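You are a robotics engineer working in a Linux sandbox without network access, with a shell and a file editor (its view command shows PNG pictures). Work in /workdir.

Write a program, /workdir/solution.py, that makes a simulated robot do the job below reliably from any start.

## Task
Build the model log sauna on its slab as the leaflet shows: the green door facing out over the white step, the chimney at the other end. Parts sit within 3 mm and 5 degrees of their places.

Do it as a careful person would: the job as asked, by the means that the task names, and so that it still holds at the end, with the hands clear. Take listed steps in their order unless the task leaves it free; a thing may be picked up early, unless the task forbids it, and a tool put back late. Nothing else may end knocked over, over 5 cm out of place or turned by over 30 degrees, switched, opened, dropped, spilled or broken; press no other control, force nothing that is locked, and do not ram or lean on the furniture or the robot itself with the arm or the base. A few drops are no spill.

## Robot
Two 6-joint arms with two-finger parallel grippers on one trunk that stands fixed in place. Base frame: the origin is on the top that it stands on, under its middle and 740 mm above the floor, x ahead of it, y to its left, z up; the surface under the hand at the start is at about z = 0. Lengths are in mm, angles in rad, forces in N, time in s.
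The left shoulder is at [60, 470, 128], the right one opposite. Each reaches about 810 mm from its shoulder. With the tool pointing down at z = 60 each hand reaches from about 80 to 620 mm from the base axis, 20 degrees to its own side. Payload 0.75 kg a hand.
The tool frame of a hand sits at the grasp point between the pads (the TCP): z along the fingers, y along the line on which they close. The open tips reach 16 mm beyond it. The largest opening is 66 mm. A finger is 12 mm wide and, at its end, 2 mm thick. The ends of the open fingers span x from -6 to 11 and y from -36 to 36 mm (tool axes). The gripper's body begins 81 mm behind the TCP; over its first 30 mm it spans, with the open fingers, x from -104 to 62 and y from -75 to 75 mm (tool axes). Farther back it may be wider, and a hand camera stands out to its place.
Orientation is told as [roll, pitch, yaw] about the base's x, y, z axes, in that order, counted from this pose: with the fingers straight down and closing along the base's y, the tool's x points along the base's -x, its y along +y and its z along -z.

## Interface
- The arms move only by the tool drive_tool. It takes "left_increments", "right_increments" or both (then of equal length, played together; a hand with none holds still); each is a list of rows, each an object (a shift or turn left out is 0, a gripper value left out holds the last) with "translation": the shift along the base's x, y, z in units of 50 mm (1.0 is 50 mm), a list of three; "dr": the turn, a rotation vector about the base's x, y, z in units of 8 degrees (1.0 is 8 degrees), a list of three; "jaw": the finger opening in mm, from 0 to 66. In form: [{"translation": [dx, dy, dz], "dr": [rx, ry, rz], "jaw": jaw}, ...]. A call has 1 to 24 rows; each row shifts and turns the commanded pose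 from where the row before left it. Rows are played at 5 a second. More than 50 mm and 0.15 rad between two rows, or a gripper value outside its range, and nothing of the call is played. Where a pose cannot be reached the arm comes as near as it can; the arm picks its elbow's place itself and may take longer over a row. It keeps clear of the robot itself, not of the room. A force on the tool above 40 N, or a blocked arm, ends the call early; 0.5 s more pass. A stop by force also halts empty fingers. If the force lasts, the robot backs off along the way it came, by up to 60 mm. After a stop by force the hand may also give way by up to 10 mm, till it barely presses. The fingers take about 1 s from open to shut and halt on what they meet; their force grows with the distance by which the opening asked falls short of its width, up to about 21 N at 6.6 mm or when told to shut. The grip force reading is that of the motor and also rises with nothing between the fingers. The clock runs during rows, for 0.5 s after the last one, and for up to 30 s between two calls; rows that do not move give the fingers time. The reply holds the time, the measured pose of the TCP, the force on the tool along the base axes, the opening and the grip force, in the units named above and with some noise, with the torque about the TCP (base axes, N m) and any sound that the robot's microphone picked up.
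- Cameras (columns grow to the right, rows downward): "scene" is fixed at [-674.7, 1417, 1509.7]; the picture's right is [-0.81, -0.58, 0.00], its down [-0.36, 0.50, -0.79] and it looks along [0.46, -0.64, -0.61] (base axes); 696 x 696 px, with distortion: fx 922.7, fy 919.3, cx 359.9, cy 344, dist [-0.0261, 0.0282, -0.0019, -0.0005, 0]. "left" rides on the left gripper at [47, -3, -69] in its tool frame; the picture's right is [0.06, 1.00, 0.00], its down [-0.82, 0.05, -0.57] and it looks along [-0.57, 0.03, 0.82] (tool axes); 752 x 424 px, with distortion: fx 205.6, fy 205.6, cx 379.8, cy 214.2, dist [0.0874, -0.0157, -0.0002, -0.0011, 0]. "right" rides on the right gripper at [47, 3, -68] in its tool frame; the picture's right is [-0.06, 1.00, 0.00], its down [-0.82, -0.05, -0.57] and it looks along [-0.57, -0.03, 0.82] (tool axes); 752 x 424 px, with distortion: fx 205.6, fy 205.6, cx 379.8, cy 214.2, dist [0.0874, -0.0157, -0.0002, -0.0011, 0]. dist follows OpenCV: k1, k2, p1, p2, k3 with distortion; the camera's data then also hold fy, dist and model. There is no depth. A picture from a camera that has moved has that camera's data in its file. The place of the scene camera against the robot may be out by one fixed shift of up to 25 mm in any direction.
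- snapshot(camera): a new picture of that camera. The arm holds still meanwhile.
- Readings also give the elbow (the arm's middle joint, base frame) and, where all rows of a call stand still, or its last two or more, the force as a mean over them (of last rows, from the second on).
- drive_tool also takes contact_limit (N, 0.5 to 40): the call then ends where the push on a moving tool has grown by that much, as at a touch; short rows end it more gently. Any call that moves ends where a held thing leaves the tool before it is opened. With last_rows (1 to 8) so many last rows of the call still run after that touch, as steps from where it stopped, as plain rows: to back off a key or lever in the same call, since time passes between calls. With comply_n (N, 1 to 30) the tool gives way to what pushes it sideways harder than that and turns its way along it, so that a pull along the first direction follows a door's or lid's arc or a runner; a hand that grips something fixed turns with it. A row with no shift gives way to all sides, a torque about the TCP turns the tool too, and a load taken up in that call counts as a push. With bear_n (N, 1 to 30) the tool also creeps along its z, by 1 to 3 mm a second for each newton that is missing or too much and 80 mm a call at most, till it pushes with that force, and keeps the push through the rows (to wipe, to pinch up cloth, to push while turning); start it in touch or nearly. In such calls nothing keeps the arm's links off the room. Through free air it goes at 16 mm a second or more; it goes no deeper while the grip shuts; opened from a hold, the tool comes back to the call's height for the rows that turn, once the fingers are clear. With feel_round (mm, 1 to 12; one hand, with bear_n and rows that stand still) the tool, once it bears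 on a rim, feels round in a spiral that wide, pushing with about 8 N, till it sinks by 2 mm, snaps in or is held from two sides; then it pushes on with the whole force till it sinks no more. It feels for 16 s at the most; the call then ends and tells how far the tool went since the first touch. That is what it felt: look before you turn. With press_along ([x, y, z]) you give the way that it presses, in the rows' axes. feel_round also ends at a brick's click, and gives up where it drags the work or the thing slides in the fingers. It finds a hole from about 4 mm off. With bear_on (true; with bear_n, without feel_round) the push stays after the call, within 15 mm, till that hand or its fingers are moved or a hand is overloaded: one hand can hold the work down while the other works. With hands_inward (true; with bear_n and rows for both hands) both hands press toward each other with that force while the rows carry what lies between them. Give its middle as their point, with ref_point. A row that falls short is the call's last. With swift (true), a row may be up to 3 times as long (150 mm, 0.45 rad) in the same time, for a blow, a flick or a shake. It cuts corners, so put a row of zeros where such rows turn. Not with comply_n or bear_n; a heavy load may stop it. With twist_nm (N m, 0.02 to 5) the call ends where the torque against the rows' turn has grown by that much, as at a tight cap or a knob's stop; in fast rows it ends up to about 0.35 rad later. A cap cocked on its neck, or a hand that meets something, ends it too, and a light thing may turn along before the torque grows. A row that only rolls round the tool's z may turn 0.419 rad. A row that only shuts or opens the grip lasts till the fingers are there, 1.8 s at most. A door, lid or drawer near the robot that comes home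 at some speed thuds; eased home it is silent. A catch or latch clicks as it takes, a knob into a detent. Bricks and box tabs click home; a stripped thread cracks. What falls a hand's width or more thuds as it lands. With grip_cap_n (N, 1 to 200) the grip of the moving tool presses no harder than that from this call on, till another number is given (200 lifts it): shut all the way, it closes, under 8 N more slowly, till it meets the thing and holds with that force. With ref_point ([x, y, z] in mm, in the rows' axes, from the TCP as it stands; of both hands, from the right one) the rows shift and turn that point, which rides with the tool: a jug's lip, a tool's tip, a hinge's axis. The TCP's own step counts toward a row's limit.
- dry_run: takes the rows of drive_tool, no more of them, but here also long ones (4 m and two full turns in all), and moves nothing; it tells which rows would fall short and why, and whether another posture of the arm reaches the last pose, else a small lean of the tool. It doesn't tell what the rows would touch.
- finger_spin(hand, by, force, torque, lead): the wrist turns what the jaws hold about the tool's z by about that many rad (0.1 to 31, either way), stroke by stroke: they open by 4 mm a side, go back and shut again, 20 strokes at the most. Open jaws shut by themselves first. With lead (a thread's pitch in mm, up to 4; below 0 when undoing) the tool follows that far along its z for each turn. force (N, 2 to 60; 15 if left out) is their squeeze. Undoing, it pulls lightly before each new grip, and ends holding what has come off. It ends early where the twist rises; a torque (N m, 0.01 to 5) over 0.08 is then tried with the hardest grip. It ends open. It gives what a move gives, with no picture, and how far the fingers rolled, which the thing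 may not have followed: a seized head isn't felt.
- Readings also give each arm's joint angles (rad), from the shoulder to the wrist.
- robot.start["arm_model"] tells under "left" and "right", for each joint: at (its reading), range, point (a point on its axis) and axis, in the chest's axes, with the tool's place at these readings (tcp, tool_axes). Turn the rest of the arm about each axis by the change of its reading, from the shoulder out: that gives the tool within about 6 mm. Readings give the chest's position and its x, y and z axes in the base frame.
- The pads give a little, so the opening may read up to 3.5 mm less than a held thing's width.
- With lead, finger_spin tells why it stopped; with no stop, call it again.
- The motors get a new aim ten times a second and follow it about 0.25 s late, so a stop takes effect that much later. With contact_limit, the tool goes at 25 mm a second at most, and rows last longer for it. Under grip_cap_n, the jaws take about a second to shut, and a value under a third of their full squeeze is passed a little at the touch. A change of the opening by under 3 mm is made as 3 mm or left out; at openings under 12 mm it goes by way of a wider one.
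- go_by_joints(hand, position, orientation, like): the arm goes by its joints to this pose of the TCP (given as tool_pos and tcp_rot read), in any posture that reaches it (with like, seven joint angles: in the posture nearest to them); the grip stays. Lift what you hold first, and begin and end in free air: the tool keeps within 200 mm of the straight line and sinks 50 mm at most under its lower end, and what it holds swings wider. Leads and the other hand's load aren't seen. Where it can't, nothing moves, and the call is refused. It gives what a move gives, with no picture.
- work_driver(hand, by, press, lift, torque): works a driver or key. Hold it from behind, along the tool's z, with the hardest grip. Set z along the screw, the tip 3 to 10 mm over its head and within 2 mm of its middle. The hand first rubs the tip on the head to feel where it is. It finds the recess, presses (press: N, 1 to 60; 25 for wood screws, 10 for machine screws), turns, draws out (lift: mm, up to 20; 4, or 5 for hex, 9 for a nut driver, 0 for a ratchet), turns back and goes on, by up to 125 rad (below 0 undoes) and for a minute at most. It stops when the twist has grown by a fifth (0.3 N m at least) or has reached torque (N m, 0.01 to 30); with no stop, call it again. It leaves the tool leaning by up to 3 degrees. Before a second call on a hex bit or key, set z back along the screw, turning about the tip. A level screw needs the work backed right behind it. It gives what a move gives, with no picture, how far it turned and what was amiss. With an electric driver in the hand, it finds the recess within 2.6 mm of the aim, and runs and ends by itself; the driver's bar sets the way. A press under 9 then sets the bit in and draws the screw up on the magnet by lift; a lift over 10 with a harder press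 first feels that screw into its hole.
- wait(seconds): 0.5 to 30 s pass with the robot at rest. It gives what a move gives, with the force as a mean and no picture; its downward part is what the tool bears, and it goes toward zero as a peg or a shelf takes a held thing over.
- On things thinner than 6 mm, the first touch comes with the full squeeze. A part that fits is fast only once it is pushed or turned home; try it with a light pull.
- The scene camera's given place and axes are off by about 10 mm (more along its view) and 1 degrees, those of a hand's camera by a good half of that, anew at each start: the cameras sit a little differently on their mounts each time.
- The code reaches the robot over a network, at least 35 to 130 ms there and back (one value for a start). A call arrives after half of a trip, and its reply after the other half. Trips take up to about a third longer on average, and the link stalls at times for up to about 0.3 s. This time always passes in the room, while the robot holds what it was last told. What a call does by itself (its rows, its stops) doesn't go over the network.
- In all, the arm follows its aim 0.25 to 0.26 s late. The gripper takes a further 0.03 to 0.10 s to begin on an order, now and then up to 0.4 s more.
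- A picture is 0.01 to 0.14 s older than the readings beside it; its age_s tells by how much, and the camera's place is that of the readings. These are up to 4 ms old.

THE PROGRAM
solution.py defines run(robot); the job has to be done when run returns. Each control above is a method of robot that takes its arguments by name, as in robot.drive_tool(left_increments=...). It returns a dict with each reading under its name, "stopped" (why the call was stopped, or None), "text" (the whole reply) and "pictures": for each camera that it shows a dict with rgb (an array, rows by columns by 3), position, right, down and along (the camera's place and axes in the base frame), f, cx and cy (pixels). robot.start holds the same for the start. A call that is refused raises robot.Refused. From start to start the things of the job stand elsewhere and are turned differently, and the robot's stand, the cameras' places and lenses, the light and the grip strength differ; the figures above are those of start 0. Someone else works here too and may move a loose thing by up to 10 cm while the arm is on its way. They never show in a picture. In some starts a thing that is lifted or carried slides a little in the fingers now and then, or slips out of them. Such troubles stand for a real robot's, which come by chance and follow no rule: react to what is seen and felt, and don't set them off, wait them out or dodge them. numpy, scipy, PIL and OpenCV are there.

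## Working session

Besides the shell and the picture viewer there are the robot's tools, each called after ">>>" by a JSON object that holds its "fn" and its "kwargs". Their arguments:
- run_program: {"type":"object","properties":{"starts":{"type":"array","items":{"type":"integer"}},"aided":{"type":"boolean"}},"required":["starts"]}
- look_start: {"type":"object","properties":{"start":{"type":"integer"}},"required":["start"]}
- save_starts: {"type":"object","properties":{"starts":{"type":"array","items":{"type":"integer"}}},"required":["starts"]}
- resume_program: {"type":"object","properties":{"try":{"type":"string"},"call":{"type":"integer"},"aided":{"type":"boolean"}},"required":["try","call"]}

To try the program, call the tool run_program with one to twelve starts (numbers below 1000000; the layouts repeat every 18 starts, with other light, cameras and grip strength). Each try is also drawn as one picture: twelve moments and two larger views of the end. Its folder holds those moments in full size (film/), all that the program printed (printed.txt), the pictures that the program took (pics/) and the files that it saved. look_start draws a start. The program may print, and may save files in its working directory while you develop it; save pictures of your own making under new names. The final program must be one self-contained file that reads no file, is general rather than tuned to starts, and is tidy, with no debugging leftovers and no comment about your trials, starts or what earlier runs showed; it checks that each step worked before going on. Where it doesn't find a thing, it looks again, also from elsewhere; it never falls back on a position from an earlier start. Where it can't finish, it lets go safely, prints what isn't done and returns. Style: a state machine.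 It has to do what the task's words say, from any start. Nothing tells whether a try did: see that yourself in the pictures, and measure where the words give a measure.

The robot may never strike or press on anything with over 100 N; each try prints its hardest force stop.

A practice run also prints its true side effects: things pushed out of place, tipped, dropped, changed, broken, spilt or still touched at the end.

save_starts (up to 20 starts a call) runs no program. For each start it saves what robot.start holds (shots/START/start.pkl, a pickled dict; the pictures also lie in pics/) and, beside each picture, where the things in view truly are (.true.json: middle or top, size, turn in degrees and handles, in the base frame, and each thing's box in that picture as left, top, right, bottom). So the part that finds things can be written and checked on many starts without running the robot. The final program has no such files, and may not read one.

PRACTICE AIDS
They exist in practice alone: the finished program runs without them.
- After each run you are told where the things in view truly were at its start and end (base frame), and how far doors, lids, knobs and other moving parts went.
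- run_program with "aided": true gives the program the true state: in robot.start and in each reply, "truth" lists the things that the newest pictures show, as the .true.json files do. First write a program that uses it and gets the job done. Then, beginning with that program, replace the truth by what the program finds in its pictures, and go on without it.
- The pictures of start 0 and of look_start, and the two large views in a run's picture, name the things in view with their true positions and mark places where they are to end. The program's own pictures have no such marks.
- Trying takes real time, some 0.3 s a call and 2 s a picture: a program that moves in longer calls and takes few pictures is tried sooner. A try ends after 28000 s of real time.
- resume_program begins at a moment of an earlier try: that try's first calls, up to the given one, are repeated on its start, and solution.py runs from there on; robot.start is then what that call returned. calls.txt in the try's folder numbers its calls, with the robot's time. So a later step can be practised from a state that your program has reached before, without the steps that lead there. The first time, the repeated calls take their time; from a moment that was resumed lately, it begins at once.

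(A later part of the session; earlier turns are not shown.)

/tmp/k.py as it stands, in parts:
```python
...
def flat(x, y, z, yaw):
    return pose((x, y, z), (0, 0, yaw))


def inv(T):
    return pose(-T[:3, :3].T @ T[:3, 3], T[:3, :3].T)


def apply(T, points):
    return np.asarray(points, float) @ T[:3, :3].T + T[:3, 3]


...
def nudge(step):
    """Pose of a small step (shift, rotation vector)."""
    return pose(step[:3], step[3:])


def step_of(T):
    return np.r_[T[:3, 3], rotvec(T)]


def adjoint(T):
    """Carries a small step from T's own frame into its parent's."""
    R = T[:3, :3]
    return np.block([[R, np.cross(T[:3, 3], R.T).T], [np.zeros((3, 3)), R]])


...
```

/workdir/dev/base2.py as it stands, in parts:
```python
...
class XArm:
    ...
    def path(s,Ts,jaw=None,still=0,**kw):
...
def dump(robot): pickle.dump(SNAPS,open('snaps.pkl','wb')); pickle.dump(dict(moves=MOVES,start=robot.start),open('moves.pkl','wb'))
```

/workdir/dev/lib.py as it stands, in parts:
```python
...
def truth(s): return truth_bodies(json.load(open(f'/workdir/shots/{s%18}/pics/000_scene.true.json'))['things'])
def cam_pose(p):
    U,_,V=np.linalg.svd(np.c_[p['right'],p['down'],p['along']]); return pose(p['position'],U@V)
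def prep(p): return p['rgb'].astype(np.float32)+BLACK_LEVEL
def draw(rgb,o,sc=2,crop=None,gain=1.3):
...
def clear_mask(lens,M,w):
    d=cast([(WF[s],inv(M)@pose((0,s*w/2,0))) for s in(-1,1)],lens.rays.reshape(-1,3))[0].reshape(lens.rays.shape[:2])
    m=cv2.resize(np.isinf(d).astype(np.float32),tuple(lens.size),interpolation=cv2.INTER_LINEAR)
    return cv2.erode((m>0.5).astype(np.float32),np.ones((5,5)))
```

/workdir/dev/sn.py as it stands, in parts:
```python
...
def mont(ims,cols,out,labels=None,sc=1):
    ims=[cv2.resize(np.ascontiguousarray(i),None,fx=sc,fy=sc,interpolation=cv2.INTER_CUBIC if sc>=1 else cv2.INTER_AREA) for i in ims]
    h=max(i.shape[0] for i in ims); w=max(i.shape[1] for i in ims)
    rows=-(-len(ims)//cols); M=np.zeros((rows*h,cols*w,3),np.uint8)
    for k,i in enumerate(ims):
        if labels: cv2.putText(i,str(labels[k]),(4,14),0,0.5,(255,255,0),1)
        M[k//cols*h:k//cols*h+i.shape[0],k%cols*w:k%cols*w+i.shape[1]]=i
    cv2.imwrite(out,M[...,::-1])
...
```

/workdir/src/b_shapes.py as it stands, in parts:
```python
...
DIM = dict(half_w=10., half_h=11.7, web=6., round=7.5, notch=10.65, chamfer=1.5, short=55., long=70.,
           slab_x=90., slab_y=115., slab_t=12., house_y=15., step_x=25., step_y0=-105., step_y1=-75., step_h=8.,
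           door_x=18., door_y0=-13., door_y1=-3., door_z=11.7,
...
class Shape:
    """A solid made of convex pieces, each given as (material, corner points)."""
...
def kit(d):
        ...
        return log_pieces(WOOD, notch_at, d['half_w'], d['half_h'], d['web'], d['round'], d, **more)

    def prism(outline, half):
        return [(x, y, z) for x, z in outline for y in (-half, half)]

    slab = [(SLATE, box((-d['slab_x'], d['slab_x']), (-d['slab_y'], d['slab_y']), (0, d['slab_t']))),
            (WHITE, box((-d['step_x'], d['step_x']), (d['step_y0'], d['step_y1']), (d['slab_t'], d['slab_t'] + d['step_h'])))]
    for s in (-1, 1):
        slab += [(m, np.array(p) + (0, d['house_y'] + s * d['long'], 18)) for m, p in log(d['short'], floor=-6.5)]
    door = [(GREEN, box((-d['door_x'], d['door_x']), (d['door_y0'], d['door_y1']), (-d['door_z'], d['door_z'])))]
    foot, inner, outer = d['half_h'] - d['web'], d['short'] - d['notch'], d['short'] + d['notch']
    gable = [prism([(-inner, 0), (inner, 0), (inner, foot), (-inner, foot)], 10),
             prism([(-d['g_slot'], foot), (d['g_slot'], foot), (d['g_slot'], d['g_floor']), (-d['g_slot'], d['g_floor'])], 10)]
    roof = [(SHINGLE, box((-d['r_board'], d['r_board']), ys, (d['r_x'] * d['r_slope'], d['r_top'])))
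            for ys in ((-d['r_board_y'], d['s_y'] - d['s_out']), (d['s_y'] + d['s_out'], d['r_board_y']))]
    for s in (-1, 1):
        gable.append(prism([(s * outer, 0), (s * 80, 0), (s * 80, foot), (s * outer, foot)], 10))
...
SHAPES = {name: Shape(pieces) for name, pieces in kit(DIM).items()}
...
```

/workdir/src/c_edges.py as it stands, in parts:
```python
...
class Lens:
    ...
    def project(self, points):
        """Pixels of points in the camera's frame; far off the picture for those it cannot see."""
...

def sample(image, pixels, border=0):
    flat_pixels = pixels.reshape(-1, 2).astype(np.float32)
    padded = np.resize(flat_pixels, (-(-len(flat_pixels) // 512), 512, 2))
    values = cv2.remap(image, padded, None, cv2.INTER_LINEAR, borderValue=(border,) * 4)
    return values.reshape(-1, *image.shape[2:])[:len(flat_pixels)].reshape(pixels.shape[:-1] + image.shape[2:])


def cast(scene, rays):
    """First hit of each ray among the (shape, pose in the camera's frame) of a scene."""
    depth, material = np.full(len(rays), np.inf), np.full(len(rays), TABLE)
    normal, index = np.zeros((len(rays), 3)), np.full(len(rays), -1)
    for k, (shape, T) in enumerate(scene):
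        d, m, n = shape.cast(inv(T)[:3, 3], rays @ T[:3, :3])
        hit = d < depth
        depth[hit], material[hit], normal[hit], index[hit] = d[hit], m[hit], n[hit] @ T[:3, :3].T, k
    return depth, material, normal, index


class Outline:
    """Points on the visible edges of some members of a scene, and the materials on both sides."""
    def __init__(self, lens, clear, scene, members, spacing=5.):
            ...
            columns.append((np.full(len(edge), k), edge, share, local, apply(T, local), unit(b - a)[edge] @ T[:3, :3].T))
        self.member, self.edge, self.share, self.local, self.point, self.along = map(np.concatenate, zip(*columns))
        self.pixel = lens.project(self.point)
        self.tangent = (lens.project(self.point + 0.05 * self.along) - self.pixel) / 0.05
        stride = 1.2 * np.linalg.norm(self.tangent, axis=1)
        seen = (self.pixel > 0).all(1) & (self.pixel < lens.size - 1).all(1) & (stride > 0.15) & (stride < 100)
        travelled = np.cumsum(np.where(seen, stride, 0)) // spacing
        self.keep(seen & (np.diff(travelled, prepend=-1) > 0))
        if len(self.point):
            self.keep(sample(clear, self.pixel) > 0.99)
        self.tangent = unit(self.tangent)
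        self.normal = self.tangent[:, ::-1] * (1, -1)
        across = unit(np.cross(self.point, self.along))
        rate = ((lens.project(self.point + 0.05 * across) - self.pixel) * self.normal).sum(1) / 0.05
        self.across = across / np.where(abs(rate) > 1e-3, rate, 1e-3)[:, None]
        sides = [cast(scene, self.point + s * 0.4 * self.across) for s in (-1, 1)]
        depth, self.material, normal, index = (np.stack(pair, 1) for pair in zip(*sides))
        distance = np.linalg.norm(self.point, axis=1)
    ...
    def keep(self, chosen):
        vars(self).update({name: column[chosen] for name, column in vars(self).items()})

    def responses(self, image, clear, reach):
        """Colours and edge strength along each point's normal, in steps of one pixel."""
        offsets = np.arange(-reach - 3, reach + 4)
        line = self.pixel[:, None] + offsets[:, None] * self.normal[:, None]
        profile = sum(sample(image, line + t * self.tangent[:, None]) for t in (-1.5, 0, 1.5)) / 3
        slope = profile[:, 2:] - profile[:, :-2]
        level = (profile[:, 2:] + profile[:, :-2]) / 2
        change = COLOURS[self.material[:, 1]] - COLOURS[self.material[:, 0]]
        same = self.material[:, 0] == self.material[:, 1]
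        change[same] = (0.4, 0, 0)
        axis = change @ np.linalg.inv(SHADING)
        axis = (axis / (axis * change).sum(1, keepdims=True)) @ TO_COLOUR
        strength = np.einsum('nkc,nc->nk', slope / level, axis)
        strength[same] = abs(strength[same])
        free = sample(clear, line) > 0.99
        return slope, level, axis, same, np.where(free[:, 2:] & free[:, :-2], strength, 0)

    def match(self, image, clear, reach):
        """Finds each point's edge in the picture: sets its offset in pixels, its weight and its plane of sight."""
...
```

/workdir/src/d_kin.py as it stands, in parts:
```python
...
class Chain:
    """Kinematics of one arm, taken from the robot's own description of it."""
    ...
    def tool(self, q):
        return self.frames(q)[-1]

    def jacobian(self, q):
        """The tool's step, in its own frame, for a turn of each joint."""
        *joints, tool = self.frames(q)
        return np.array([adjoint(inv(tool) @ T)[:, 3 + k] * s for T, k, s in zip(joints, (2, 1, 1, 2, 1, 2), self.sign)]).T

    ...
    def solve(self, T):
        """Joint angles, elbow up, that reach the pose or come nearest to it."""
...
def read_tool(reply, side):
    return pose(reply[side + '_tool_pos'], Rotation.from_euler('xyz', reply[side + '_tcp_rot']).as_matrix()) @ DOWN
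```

View /workdir/start0/pics/000_scene.png

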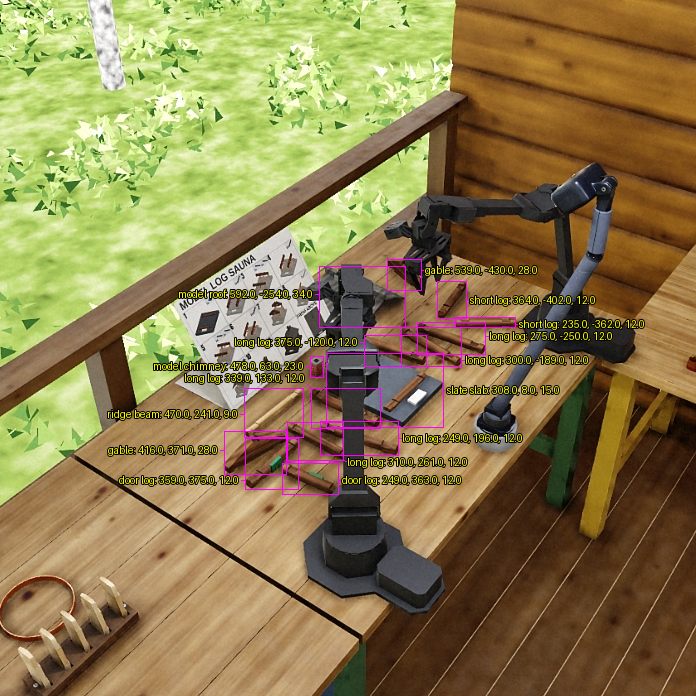

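```bash
cd /workdir && cat dev/sn.py && python3 -c "
import json
for t in json.load(open('shots/0/pics/000_scene.true.json'))['things']: print(t)
" && cat src/../dev/geo.py
```

```text
import sys,pickle,cv2,numpy as np
def mont(ims,cols,out,labels=None,sc=1):
    ims=[cv2.resize(np.ascontiguousarray(i),None,fx=sc,fy=sc,interpolation=cv2.INTER_CUBIC if sc>=1 else cv2.INTER_AREA) for i in ims]
    h=max(i.shape[0] for i in ims); w=max(i.shape[1] for i in ims)
    rows=-(-len(ims)//cols); M=np.zeros((rows*h,cols*w,3),np.uint8)
    for k,i in enumerate(ims):
        if labels: cv2.putText(i,str(labels[k]),(4,14),0,0.5,(255,255,0),1)
        M[k//cols*h:k//cols*h+i.shape[0],k%cols*w:k%cols*w+i.shape[1]]=i
    cv2.imwrite(out,M[...,::-1])
if __name__=='__main__':
    S=pickle.load(open(sys.argv[1]+'/snaps.pkl','rb'))
    idx=eval(sys.argv[4]) if len(sys.argv)>4 else range(len(S))
    mont([S[i]['pic']['rgb'] for i in idx],int(sys.argv[2]),'v/a.png',[f"{i} {S[i]['tag']}" for i in idx],float(sys.argv[3]))
{'name': 'slate slab', 'centre': [308.0, 8.0, 15.0], 'size': [180.0, 230.0, 30.0], 'yaw': -90.0, 'tilt': 0, 'foot_top_z': [0.0, 30.0], 'box': [326, 353, 443, 427]}
{'name': 'long log', 'centre': [339.0, 133.0, 12.0], 'size': [190.0, 20.0, 23.0], 'yaw': 1.0, 'tilt': 0, 'foot_top_z': [0.0, 23.0], 'box': [311, 388, 380, 428]}
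{'name': 'long log', 'centre': [375.0, -120.0, 12.0], 'size': [190.0, 20.0, 23.0], 'yaw': 6.0, 'tilt': 0, 'foot_top_z': [0.0, 23.0], 'box': [364, 335, 426, 366]}
{'name': 'door log', 'centre': [249.0, 363.0, 12.0], 'size': [160.0, 23.0, 23.0], 'yaw': 6.0, 'tilt': 0, 'foot_top_z': [0.0, 23.0], 'box': [282, 463, 338, 494]}
{'name': 'short log', 'centre': [235.0, -362.0, 12.0], 'size': [160.0, 20.0, 23.0], 'yaw': 37.0, 'tilt': 0, 'foot_top_z': [0.0, 23.0], 'box': [455, 317, 515, 327]}
{'name': 'long log', 'centre': [249.0, 196.0, 12.0], 'size': [190.0, 20.0, 23.0], 'yaw': 12.0, 'tilt': 0, 'foot_top_z': [0.0, 23.0], 'box': [320, 421, 398, 455]}
{'name': 'long log', 'centre': [300.0, -189.0, 12.0], 'size': [190.0, 20.0, 23.0], 'yaw': -8.0, 'tilt': 0, 'foot_top_z': [0.0, 23.0], 'box': [401, 327, 461, 366]}
{'name': 'door log', 'centre': [359.0, 375.0, 12.0], 'size': [160.0, 23.0, 23.0], 'yaw': -90.0, 'tilt': 0, 'foot_top_z': [0.0, 23.0], 'box': [245, 438, 298, 489]}
{'name': 'short log', 'centre': [364.0, -402.0, 12.0], 'size': [160.0, 20.0, 23.0], 'yaw': -81.0, 'tilt': 0, 'foot_top_z': [0.0, 23.0], 'box': [437, 281, 466, 318]}
{'name': 'long log', 'centre': [310.0, 261.0, 12.0], 'size': [190.0, 20.0, 23.0], 'yaw': 0.0, 'tilt': 0, 'foot_top_z': [0.0, 23.0], 'box': [287, 422, 343, 460]}
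{'name': 'long log', 'centre': [275.0, -250.0, 12.0], 'size': [190.0, 20.0, 23.0], 'yaw': 5.0, 'tilt': 0, 'foot_top_z': [0.0, 23.0], 'box': [417, 322, 485, 354]}
{'name': 'gable', 'centre': [416.0, 371.0, 28.0], 'size': [160.0, 20.0, 55.0], 'yaw': -103.0, 'tilt': 0, 'foot_top_z': [0.0, 55.0], 'box': [224, 431, 286, 474]}
{'name': 'gable', 'centre': [539.0, -430.0, 28.0], 'size': [160.0, 20.0, 55.0], 'yaw': 158.0, 'tilt': 0, 'foot_top_z': [0.0, 55.0], 'box': [387, 259, 421, 290]}
{'name': 'ridge beam', 'centre': [470.0, 241.0, 9.0], 'size': [190.0, 14.0, 17.0], 'yaw': -92.0, 'tilt': 0, 'foot_top_z': [0.0, 17.0], 'box': [244, 388, 303, 437]}
{'name': 'model roof', 'centre': [592.0, -254.0, 34.0], 'size': [184.0, 210.0, 69.0], 'yaw': -93.0, 'tilt': 0, 'foot_top_z': [0.0, 69.0], 'box': [319, 266, 405, 327]}
{'name': 'model chimney', 'centre': [478.0, 63.0, 23.0], 'size': [24.0, 24.0, 46.0], 'yaw': 79.0, 'tilt': 0, 'foot_top_z': [0.0, 46.0], 'box': [310, 356, 323, 377]}
import sys; sys.path.insert(0,'dev')
from sn import *
from scipy.spatial.transform import Rotation as Rot
np.set_printoptions(precision=3,suppress=True,linewidth=200)
R0=np.diag([-1.,1,-1])
def rotm(rpy): return Rot.from_euler('xyz',rpy).as_matrix()@R0
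def K(p): return np.array([[p['f'],0,p['cx']],[0,p['fy'],p['cy']],[0,0,1.]])
def camR(p): return np.c_[p['right'],p['down'],p['along']]
def proj(p,X,R=None,t=None):
    R=camR(p) if R is None else R; t=p['position'] if t is None else t
    Y=(np.asarray(X,float).reshape(-1,3)-t)@R
    return cv2.projectPoints(Y,np.zeros(3),np.zeros(3),K(p),np.array(p['dist'],float))[0].reshape(np.shape(X)[:-1]+(2,))
def rectify(p,o,u,v,ur,vr,s,R=None,t=None,grid=10,gain=1.6):
    U,V=np.meshgrid(np.arange(ur[0],ur[1],1/s),np.arange(vr[0],vr[1],1/s))
    X=np.array(o)+U[...,None]*np.array(u)+V[...,None]*np.array(v)
    m=proj(p,X,R,t).astype(np.float32)
    im=cv2.remap(p['rgb'],m[...,0],m[...,1],cv2.INTER_CUBIC)
    im=(255*(im/255.)**(1/gain)).astype(np.uint8)
    if grid:
      for a in range(int(np.ceil(ur[0]/grid))*grid,int(ur[1]),grid):
        x=int((a-ur[0])*s); cv2.line(im,(x,0),(x,8),(0,255,255)); cv2.putText(im,str(a),(x-8,20),0,0.35,(0,255,255))
        for b in range(int(np.ceil(vr[0]/grid))*grid,int(vr[1]),grid):
            y=int((b-vr[0])*s); im[y,x]=(0,255,255); im[y,max(x-1,0):x+2]=(0,255,255); im[max(y-1,0):y+2,x]=(0,255,255)
      for b in range(int(np.ceil(vr[0]/grid))*grid,int(vr[1]),grid):
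        y=int((b-vr[0])*s); cv2.putText(im,str(b),(2,y+4),0,0.35,(0,255,255))
    return im
```

```bash
cd /workdir && cat > dev/ba0.py <<'E'
exec(open('dev/lib.py').read())
M=pickle.load(open('dev/mounts.pkl','rb'))
s=0
S=pickle.load(open(f'runs/006_start{s}/snaps.pkl','rb'))
B=truth(s); lens=Lens(S[0]['pic']); ims=[]
for i in (4,5,6,7,70,71):
    x=S[i]; h=x['hand']; C=read_tool(x['read'],h)@M[(s,h)]
    clear=clear_mask(lens,M[(s,h)],x['read'][h+'_gripper_width'])
    t=time.time()
    o=Outline(lens,clear,[(SHAPES[k],inv(C)@T) for k,T in B],range(len(B)),5)
    print(time.time()-t,len(o.pixel))
    ims.append(draw(x['pic']['rgb'],o,1))
mont(ims,2,'v/a.png')
E
python3 dev/ba0.py
```

```text
0.04932141304016113 817
0.04106020927429199 668
0.04990243911743164 840
0.043801069259643555 756
0.039917945861816406 671
0.04670071601867676 737
```

View /workdir/v/a.png

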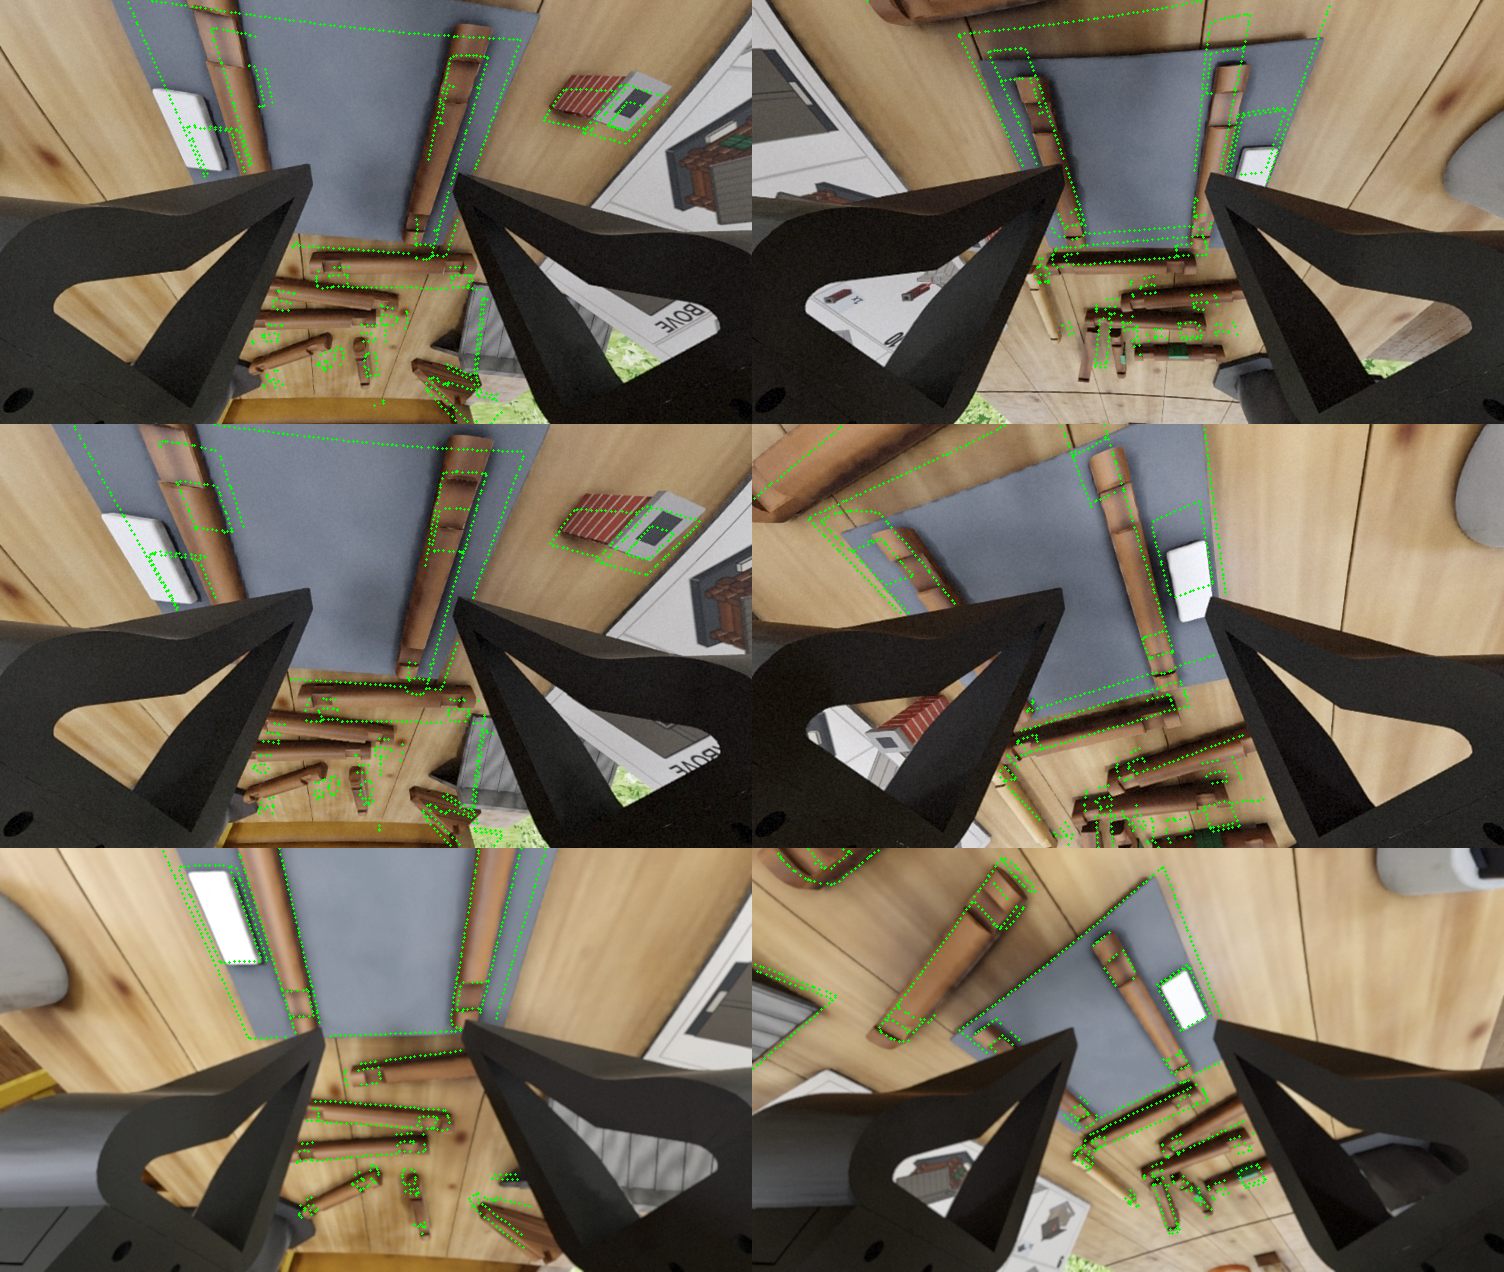

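```bash
cd /workdir && cat > dev/ba1.py <<'E'
exec(open('dev/lib.py').read())
M=pickle.load(open('dev/mounts.pkl','rb'))
s=int(sys.argv[1])
S=pickle.load(open(f'runs/006_start{s}/snaps.pkl','rb')); st=pickle.load(open(f'runs/006_start{s}/moves.pkl','rb'))['start']
B=truth(s); lens=Lens(S[0]['pic']); out={}
for h in('left','right'):
    ch=Chain(st,h); V=[(i,x) for i,x in enumerate(S) if x['hand']==h and x['tag']!='jaw']
    m=M[(s,h)]; clear=clear_mask(lens,m,66.); dq=np.zeros(6); A=adjoint(inv(m))
    for i,x in V: x['T']=cam_pose(x['pic'])@inv(inv(read_tool(st,h))@cam_pose(st['pictures'][h])); x['q']=ch.solve(x['T'])
    def terms(x,C,reach,sp=8):
        o=Outline(lens,clear,[(SHAPES[k],inv(C)@T) for k,T in B],range(len(B)),sp); o.match(prep(x['pic']),clear,reach)
        r=(o.sight*o.point).sum(1); J=-np.c_[o.sight,np.cross(o.point,o.sight)]
        big=np.array([B[k][0] in('roof',) for k in o.member])
        return r,J,o.weight/(1+(r/(reach/3))**2)*np.where(big,.1,1),o
    for reach in (40,40,30,30,20,20,12,12):
        H=np.eye(6)*100; g=np.zeros(6); rs=[]
        for i,x in V[::3]:
            r,J,w,o=terms(x,ch.tool(x['q']+dq)@m,reach); J=J@A@ch.jacobian(x['q']+dq)
            H+=J.T@(J*w[:,None]); g+=J.T@(w*r); rs.append(r[w>.1])
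        dq-=1.5*np.linalg.solve(H,g); print(h,reach,np.degrees(dq),np.median(abs(np.concatenate(rs))).round(2),flush=True)
    for i,x in V:
        C0=C=ch.tool(x['q']+dq)@m
        for reach in (16,12,8,6,4,3):
            r,J,w,o=terms(x,C,reach); W=np.diag(1/np.r_[[4.]*3,[.02]*3]**2)*reach
            C=C@nudge(-np.linalg.solve(J.T@(J*w[:,None])+W,J.T@(w*r)+W@step_of(inv(C0)@C)))
        out[i]=dict(C=C,q=x['q'],T=x['T'],score=float((o.weight*(abs(r)<1.2)).mean()))
    print([round(out[i]['score'],2) for i,x in V])
pickle.dump(out,open(f'dev/poses{s}.pkl','wb'))
E
export OMP_NUM_THREADS=1 OPENBLAS_NUM_THREADS=1; (python3 dev/ba1.py 0 > /tmp/o0; python3 dev/ba1.py 10 > /tmp/o10) & python3 dev/ba1.py 3 > /tmp/o3; wait; cat /tmp/o0 /tmp/o3 /tmp/o10
```

```text
left 40 [ 0.08  0.23 -0.4  -0.02 -1.13  1.24] 11.1
left 40 [ 0.17  0.12 -0.46  0.24 -2.04  2.44] 7.55
left 30 [ 0.65 -0.35  0.54 -0.09 -3.49  3.56] 4.67
left 30 [ 0.75 -0.48  0.87 -0.2  -3.87  3.79] 3.0
left 20 [ 0.71 -0.5   0.94 -0.14 -3.91  3.73] 2.73
left 20 [ 0.68 -0.49  0.95 -0.09 -3.91  3.71] 2.73
left 12 [ 0.67 -0.53  1.   -0.09 -3.94  3.69] 2.3
left 12 [ 0.67 -0.54  1.03 -0.1  -3.96  3.68] 2.3
left 40 [nan nan nan nan nan nan] 7.3
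left 40 [-0.22  0.26 -0.47  1.69  0.96  0.82] 8.68
left 40 [-0.62  0.29 -0.19  2.49  0.78  0.71] 4.06
left 30 [-0.59  0.24 -0.03  2.49  0.61  0.72] 3.02
left 30 [-0.55  0.28 -0.08  2.44  0.67  0.79] 3.03
left 20 [-0.58  0.28 -0.06  2.48  0.63  0.75] 2.8
left 20 [-0.59  0.31 -0.1   2.47  0.66  0.74] 2.78
left 12 [-0.64  0.29 -0.07  2.52  0.61  0.69] 2.37
left 12 [-0.67  0.28 -0.05  2.54  0.58  0.64] 2.36<string>:291: RuntimeWarning: invalid value encountered in divide
<string>:291: RuntimeWarning: invalid value encountered in divide
<string>:304: RuntimeWarning: invalid value encountered in divide
Traceback (most recent call last):
  File "/workdir/dev/ba1.py", line 18, in <module>
    r,J,w,o=terms(x,ch.tool(x['q']+dq)@m,reach); J=J@A@ch.jacobian(x['q']+dq)
            ~~~~~^^^^^^^^^^^^^^^^^^^^^^^^^^^^^^
  File "/workdir/dev/ba1.py", line 11, in terms
    o=Outline(lens,clear,[(SHAPES[k],inv(C)@T) for k,T in B],range(len(B)),sp); o.match(prep(x['pic']),clear,reach)
                                                                                ~~~~~~~^^^^^^^^^^^^^^^^^^^^^^^^^^^^
  File "<string>", line 298, in match
  File "<string>", line 283, in responses
  File "<string>", line 283, in <genexpr>
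  File "<string>", line 221, in sample
cv2.error: OpenCV(4.12.0) /io/opencv/modules/imgproc/src/imgwarp.cpp:1703: error: (-215:Assertion failed) !_map1.empty() in function 'remap'

<string>:304: RuntimeWarning: divide by zero encountered in divide
<string>:304: RuntimeWarning: invalid value encountered in divide
Traceback (most recent call last):
  File "/workdir/dev/ba1.py", line 24, in <module>
    r,J,w,o=terms(x,C,reach); W=np.diag(1/np.r_[[4.]*3,[.02]*3]**2)*reach
            ~~~~~^^^^^^^^^^^
  File "/workdir/dev/ba1.py", line 11, in terms
    o=Outline(lens,clear,[(SHAPES[k],inv(C)@T) for k,T in B],range(len(B)),sp); o.match(prep(x['pic']),clear,reach)
                                                                                ~~~~~~~^^^^^^^^^^^^^^^^^^^^^^^^^^^^
  File "<string>", line 298, in match
  File "<string>", line 283, in responses
  File "<string>", line 283, in <genexpr>
  File "<string>", line 221, in sample
cv2.error: OpenCV(4.12.0) /io/opencv/modules/imgproc/src/imgwarp.cpp:1703: error: (-215:Assertion failed) !_map1.empty() in function 'remap'

<string>:291: RuntimeWarning: invalid value encountered in divide
<string>:304: RuntimeWarning: divide by zero encountered in divide
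<string>:304: RuntimeWarning: invalid value encountered in divide
Traceback (most recent call last):
  File "/workdir/dev/ba1.py", line 24, in <module>
    r,J,w,o=terms(x,C,reach); W=np.diag(1/np.r_[[4.]*3,[.02]*3]**2)*reach
            ~~~~~^^^^^^^^^^^
  File "/workdir/dev/ba1.py", line 11, in terms
    o=Outline(lens,clear,[(SHAPES[k],inv(C)@T) for k,T in B],range(len(B)),sp); o.match(prep(x['pic']),clear,reach)
                                                                                ~~~~~~~^^^^^^^^^^^^^^^^^^^^^^^^^^^^
  File "<string>", line 298, in match
  File "<string>", line 283, in responses
  File "<string>", line 283, in <genexpr>
  File "<string>", line 221, in sample
cv2.error: OpenCV(4.12.0) /io/opencv/modules/imgproc/src/imgwarp.cpp:1703: error: (-215:Assertion failed) !_map1.empty() in function 'remap'
```

```bash
cd /workdir && cat src/[a-d]_*.py | sed -n '291p;304p'
```

```text
        strength = np.einsum('nkc,nc->nk', slope / level, axis)
        window = slope[rows[:, None], best[:, None] + np.arange(5)] / level[rows, best + 2][:, None]
```

```bash
cd /workdir && python3 - <<'E'
s=open('src/c_edges.py').read()
old=s[s.index('def sample('):s.index('def cast(')]
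new='''def sample(image, pixels, border=0):
    """The image's values at any pixels, and the border value outside it."""
    listed = pixels.reshape(-1, 2).astype(np.float32)
    padded = np.resize(listed, (len(listed) // 512 + 1, 512, 2))
    values = cv2.remap(image, padded, None, cv2.INTER_LINEAR, borderValue=(border,) * 4)
    return values.reshape(-1, *image.shape[2:])[:len(listed)].reshape(pixels.shape[:-1] + image.shape[2:])


'''
s=s.replace(old,new).replace("sample(image, line + t * self.tangent[:, None])","sample(image, line + t * self.tangent[:, None], 100)").replace("""        if len(self.point):
            self.keep(sample(clear, self.pixel) > 0.99)""","""        self.keep(sample(clear, self.pixel) > 0.99)""")
open('src/c_edges.py','w').write(s)
E
export OMP_NUM_THREADS=1 OPENBLAS_NUM_THREADS=1; (python3 dev/ba1.py 0 > /tmp/o0; python3 dev/ba1.py 10 > /tmp/o10) & python3 dev/ba1.py 3 > /tmp/o3; wait; grep -A1 -h ' 12 ' /tmp/o0 /tmp/o3 /tmp/o10
```

```text
left 12 [ 0.67 -0.54  1.02 -0.09 -3.94  3.68] 2.3
left 12 [ 0.67 -0.55  1.04 -0.1  -3.96  3.68] 2.29
[0.27, 0.31, 0.21, 0.23, 0.37, 0.31, 0.29, 0.26, 0.31, 0.26, 0.46, 0.35, 0.38, 0.35, 0.36, 0.35, 0.35, 0.38, 0.32, 0.36, 0.34, 0.5, 0.42, 0.38, 0.44, 0.36, 0.46, 0.38, 0.3, 0.3, 0.37, 0.42, 0.28, 0.41, 0.4, 0.34, 0.33, 0.42, 0.51, 0.49, 0.44, 0.61, 0.36, 0.43, 0.44, 0.52, 0.51, 0.46, 0.39, 0.4, 0.48, 0.38, 0.37, 0.55, 0.57]
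--
right 12 [-1.28 -0.22  0.14  2.69  0.13 -1.24] 1.76
right 12 [-1.23 -0.23  0.14  2.66  0.15 -1.21] 1.69
[0.49, 0.45, 0.28, 0.42, 0.41, 0.32, 0.29, 0.4, 0.46, 0.46, 0.4, 0.46, 0.46, 0.23, 0.3, 0.33, 0.33, 0.27, 0.42, 0.45, 0.32, 0.28, 0.3, 0.3, 0.3, 0.29, 0.32, 0.42, 0.26, 0.25, 0.35, 0.44, 0.35, 0.35, 0.36, 0.41, 0.26, 0.28, 0.4, 0.46, 0.39, 0.43, 0.6, 0.45, 0.42, 0.4, 0.43, 0.4, 0.45, 0.43, 0.41, 0.44, 0.35, 0.46, 0.49]
--
left 12 [-0.78  0.29 -0.54  0.34  0.74  1.99] 2.37
left 12 [-0.72  0.24 -0.43  0.3   0.65  2.02] 2.15
[0.29, 0.17, 0.3, 0.37, 0.35, 0.37, 0.37, 0.36, 0.4, 0.41, 0.37, 0.38, 0.35, 0.35, 0.31, 0.32, 0.21, 0.35, 0.31, 0.32, 0.47, 0.38, 0.38, 0.24, 0.21, 0.34, 0.37, 0.2, 0.25, 0.26, 0.32, 0.33, 0.19, 0.32, 0.27, 0.34, 0.26, 0.57, 0.42, 0.38, 0.28, 0.46, 0.43, 0.44, 0.44, 0.37, 0.44, 0.5, 0.43, 0.41, 0.52, 0.52, 0.5, 0.49, 0.48]
--
right 12 [-2.38 -0.22  0.3   4.34  0.25 -0.97] 2.17
right 12 [-2.39 -0.24  0.36  4.36  0.21 -1.01] 2.14
[0.34, 0.39, 0.35, 0.35, 0.35, 0.38, 0.36, 0.39, 0.32, 0.29, 0.34, 0.5, 0.37, 0.33, 0.33, 0.34, 0.39, 0.18, 0.43, 0.42, 0.36, 0.46, 0.26, 0.37, 0.36, 0.44, 0.3, 0.34, 0.3, 0.35, 0.23, 0.21, 0.27, 0.44, 0.45, 0.46, 0.41, 0.51, 0.41, 0.43, 0.4, 0.44, 0.41, 0.48, 0.48, 0.32, 0.35, 0.41, 0.38, 0.41, 0.41, 0.36, 0.43, 0.32, 0.28]
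--
left 12 [-0.62  0.29 -0.07  2.5   0.61  0.7 ] 2.39
left 12 [-0.65  0.28 -0.05  2.52  0.58  0.67] 2.35
[0.3, 0.45, 0.44, 0.23, 0.23, 0.32, 0.29, 0.31, 0.37, 0.37, 0.31, 0.29, 0.37, 0.36, 0.38, 0.29, 0.33, 0.32, 0.38, 0.43, 0.35, 0.42, 0.38, 0.4, 0.4, 0.42, 0.34, 0.52, 0.3, 0.32, 0.4, 0.45, 0.3, 0.26, 0.26, 0.31, 0.44, 0.48, 0.36, 0.38, 0.45, 0.43, 0.43, 0.42, 0.44, 0.5, 0.49, 0.44, 0.58, 0.57, 0.45, 0.63, 0.42, 0.46, 0.47]
--
right 12 [ 0.92 -0.01  0.3  -0.86 -0.68 -1.24] 2.24
right 12 [ 0.89  0.    0.29 -0.85 -0.68 -1.26] 2.14
[0.32, 0.37, 0.37, 0.46, 0.41, 0.41, 0.35, 0.3, 0.36, 0.33, 0.43, 0.41, 0.36, 0.23, 0.28, 0.34, 0.38, 0.37, 0.24, 0.28, 0.31, 0.39, 0.39, 0.22, 0.23, 0.27, 0.39, 0.33, 0.2, 0.34, 0.35, 0.23, 0.35, 0.24, 0.23, 0.28, 0.39, 0.41, 0.32, 0.32, 0.37, 0.41, 0.41, 0.52, 0.49, 0.49, 0.56, 0.37, 0.4, 0.41, 0.28, 0.53, 0.29, 0.44, 0.42]
```

```bash
cd /workdir && cat > dev/ba2.py <<'E'
exec(open('dev/lib.py').read())
import os
M=pickle.load(open('dev/mounts.pkl','rb'))
free=sys.argv[1].split(','); sched=eval(sys.argv[2]); skip=sys.argv[3].split(',') if len(sys.argv)>3 else []
D=dict(DIM); views=[]; parts={}; P={}; T0={}
for s in (0,3,10):
    S=pickle.load(open(f'runs/006_start{s}/snaps.pkl','rb')); P[s]=pickle.load(open(f'dev/poses{s}.pkl','rb'))
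    T0[s]=truth(s); parts[s]=pickle.load(open(f'dev/parts{s}.pkl','rb')) if os.path.exists(f'dev/parts{s}.pkl') else truth(s)
    lens=Lens(S[0]['pic']); cl={h:clear_mask(lens,M[(s,h)],66.) for h in('left','right')}
    for i in P[s]: views.append((s,i,S[i]['pic']['rgb'],cl[S[i]['hand']],lens))
def pts(d): return {k:np.vstack([p for _,p in v]).astype(float) for k,v in kit(d).items()}
nb=48*3; n=nb+len(free); off={0:0,3:48,10:96}
for reach in sched:
    SH={k:Shape(v) for k,v in kit(D).items()}; base=pts(D); dP={k:[] for k in base}
    for nm in free:
        e=0.01; p2=pts({**D,nm:D[nm]+e})
        for k in base: dP[k].append((p2[k]-base[k])/e)
    dP={k:np.stack(v,-1) for k,v in dP.items()}
    H=np.zeros((n,n)); g=np.zeros(n); keep=[]; rs={k:[] for k in SH}
    for s,i,rgb,clear,lens in views:
        C=P[s][i]['C']; B=parts[s]
        mem=[j for j,(k,T) in enumerate(B) if k not in skip and np.linalg.norm(T[:3,3]-C[:3,3])<420]
        o=Outline(lens,clear,[(SH[k],inv(C)@T) for k,T in B],mem,7); o.match(rgb.astype(np.float32)+BLACK_LEVEL,clear,reach)
        r=(o.sight*o.point).sum(1); Jc=-np.c_[o.sight,np.cross(o.point,o.sight)]; J=np.zeros((len(r),n))
        for j in mem:
            k,T=B[j]; sel=o.member==j
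            if not sel.any(): continue
            N=o.sight[sel]@(inv(C)@T)[:3,:3]; L=o.local[sel]
            J[sel,off[s]+3*j:off[s]+3*j+3]=np.c_[N[:,:2],np.cross(L,N)[:,2]]
            en=SH[k].ends[o.edge[sel]]; sh=o.share[sel,None,None]
            J[sel,nb:]=np.einsum('nk,nkp->np',N,dP[k][en[:,0]]*(1-sh)+dP[k][en[:,1]]*sh); rs[k].append(r[sel][o.weight[sel]>.5])
        w=o.weight/(1+(r/(reach/4))**2)
        Hc=Jc.T@(Jc*w[:,None])+np.diag(1/np.r_[[4.]*3,[.02]*3]**2); Hx=Jc.T@(J*w[:,None]); gc=Jc.T@(w*r); Hi=np.linalg.inv(Hc)
        H+=J.T@(J*w[:,None])-Hx.T@Hi@Hx; g+=J.T@(w*r)-Hx.T@Hi@gc; keep.append((Hi,Hx,gc))
        P[s][i]['score']=float((o.weight*(abs(r)<1.2)).mean()); P[s][i]['H']=Hc
    for s in off:
        for j,(k,T) in enumerate(parts[s]):
            e=step_of(inv(T0[s][j][1])@T)[[0,1,5]]; W=30/np.array([.3,.3,.005])**2*(0.05 if k in('door','roof') else 1); a=off[s]+3*j
            H[a:a+3,a:a+3]+=np.diag(W); g[a:a+3]+=W*e
    H[nb:,nb:]+=np.eye(len(free))*1
    dx=-np.linalg.solve(H,g)*1.3
    for (s,i,*_),(Hi,Hx,gc) in zip(views,keep): P[s][i]['C']=P[s][i]['C']@nudge(-Hi@(1.3*gc+Hx@dx))
    for s in off:
        for j,b in enumerate(parts[s]): e=dx[off[s]+3*j:][:3]; b[1]=b[1]@flat(e[0],e[1],0,e[2])
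    for a,nm in enumerate(free): D[nm]+=dx[nb+a]
    print(reach,{k:float(np.median(abs(np.concatenate(v))).round(2)) for k,v in rs.items() if v},{k:round(float(D[k]),2) for k in free},flush=True)
for s in off:
    pickle.dump(P[s],open(f'dev/poses{s}.pkl','wb')); pickle.dump(parts[s],open(f'dev/parts{s}.pkl','wb'))
    print(s,[(k,step_of(inv(T0[s][j][1])@T)[:2].round(1).tolist()) for j,(k,T) in enumerate(parts[s])])
E
export OMP_NUM_THREADS=1 OPENBLAS_NUM_THREADS=1; time python3 dev/ba2.py slab_x,slab_y,slab_t,house_y,step_x,step_y0,step_y1,step_h '[14,14,10,10,7,5]' roof,gable,chimney,beam
```

```text
14 {'slab': 1.96, 'long': 1.22, 'short': 0.75, 'door': 0.92} {'slab_x': 89.67, 'slab_y': 114.05, 'slab_t': 17.64, 'house_y': 8.09, 'step_x': 25.18, 'step_y0': -109.11, 'step_y1': -82.37, 'step_h': 4.49}
14 {'slab': 0.54, 'long': 0.97, 'short': 0.79, 'door': 0.94} {'slab_x': 89.41, 'slab_y': 114.23, 'slab_t': 17.67, 'house_y': 8.01, 'step_x': 25.01, 'step_y0': -108.44, 'step_y1': -84.07, 'step_h': 5.31}
10 {'slab': 0.33, 'long': 0.85, 'short': 0.73, 'door': 0.9} {'slab_x': 89.46, 'slab_y': 114.26, 'slab_t': 17.63, 'house_y': 7.96, 'step_x': 24.87, 'step_y0': -108.0, 'step_y1': -84.42, 'step_h': 6.73}
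10 {'slab': 0.27, 'long': 0.79, 'short': 0.68, 'door': 0.82} {'slab_x': 89.45, 'slab_y': 114.26, 'slab_t': 17.61, 'house_y': 7.98, 'step_x': 24.81, 'step_y0': -107.95, 'step_y1': -84.46, 'step_h': 6.91}
7 {'slab': 0.26, 'long': 0.71, 'short': 0.66, 'door': 0.8} {'slab_x': 89.5, 'slab_y': 114.33, 'slab_t': 17.46, 'house_y': 7.96, 'step_x': 24.83, 'step_y0': -107.94, 'step_y1': -84.53, 'step_h': 7.06}
5 {'slab': 0.23, 'long': 0.65, 'short': 0.59, 'door': 0.72} {'slab_x': 89.52, 'slab_y': 114.37, 'slab_t': 17.36, 'house_y': 7.96, 'step_x': 24.86, 'step_y0': -107.95, 'step_y1': -84.58, 'step_h': 7.15}
0 [('slab', [-0.0, 0.2]), ('long', [-0.1, -0.2]), ('long', [0.1, -0.1]), ('door', [0.2, -0.2]), ('short', [0.1, 0.0]), ('long', [0.0, 0.2]), ('long', [-0.1, 0.2]), ('door', [-0.1, -0.8]), ('short', [-0.0, -0.1]), ('long', [-0.0, -0.2]), ('long', [-0.0, -0.1]), ('gable', [0.0, 0.0]), ('gable', [0.0, 0.0]), ('beam', [0.0, 0.0]), ('roof', [0.0, 0.0]), ('chimney', [0.0, 0.0])]
3 [('slab', [-0.0, -0.4]), ('long', [0.0, -0.1]), ('long', [0.1, 0.2]), ('door', [0.1, -0.1]), ('short', [-0.1, -0.1]), ('long', [0.1, -0.3]), ('long', [0.1, 0.1]), ('door', [0.1, 0.1]), ('short', [0.0, 0.1]), ('long', [0.0, -0.0]), ('long', [0.0, 0.1]), ('gable', [0.0, 0.0]), ('gable', [0.0, 0.0]), ('beam', [0.0, 0.0]), ('roof', [0.0, 0.0]), ('chimney', [0.0, 0.0])]
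10 [('slab', [-0.3, 0.3]), ('long', [-0.0, 0.3]), ('long', [0.1, 0.1]), ('door', [0.3, 0.1]), ('short', [-0.0, -0.1]), ('long', [0.2, -0.2]), ('long', [0.2, 0.3]), ('door', [-0.1, -0.3]), ('short', [-0.1, -0.1]), ('long', [-0.1, -0.2]), ('long', [-0.0, -0.1]), ('gable', [0.0, 0.0]), ('gable', [0.0, 0.0]), ('beam', [0.0, 0.0]), ('roof', [0.0, 0.0]), ('chimney', [0.0, 0.0])]
real	1m36.092s
user	1m25.880s
sys	0m10.057s
```

```bash
cd /workdir && sed -i 's/slab_x=90., slab_y=115., slab_t=12., house_y=15., step_x=25., step_y0=-105., step_y1=-75., step_h=8./slab_x=89.6, slab_y=114.5, slab_t=17.6, house_y=8., step_x=24.9, step_y0=-108., step_y1=-84.5, step_h=7./; s/floor=-6.5/floor=-1/' src/b_shapes.py && cat > dev/ov.py <<'E'
exec(open('dev/lib.py').read())
M=pickle.load(open('dev/mounts.pkl','rb'))
kind=sys.argv[1]; n=int(sys.argv[2]); sc=int(sys.argv[3]); cands=[]
for s in(0,3,10):
    S=pickle.load(open(f'runs/006_start{s}/snaps.pkl','rb')); P=pickle.load(open(f'dev/poses{s}.pkl','rb')); B=pickle.load(open(f'dev/parts{s}.pkl','rb')); lens=Lens(S[0]['pic'])
    cl={h:clear_mask(lens,M[(s,h)],66.) for h in('left','right')}
    for i in P:
        C=P[i]['C']; clear=cl[S[i]['hand']]
        for j,(k,T) in enumerate(B):
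            if k!=kind: continue
            px=lens.project(apply(inv(C)@T,SHAPES[k].points)); vis=(sample(clear,px)>.9).mean()
            if vis>.7: cands.append((vis**2/np.linalg.norm(C[:3,3]-T[:3,3]),s,i,j,S[i]['pic'],C,B,clear,lens,px[px[:,0]>-1e3]))
cands.sort(key=lambda c:-c[0]); ims=[]
for _,s,i,j,p,C,B,clear,lens,px in cands[:n*2:2]:
    o=Outline(lens,clear,[(SHAPES[k],inv(C)@T) for k,T in B],[j],4); o.match(prep(p),clear,4)
    c=(px.min(0)+px.max(0))/2; w,h=750//sc//2,460//sc//2; x0=int(np.clip(c[0]-w,0,752-2*w)); y0=int(np.clip(c[1]-h,0,424-2*h))
    ims.append(draw(p['rgb'],o,sc,(x0,y0,x0+2*w,y0+2*h),1.5)); print(s,i,end='; ')
mont(ims,2,'v/a.png')
E
python3 dev/ov.py slab 4 2
```

```text
0 24; 10 96; 0 18; 10 97; 
```

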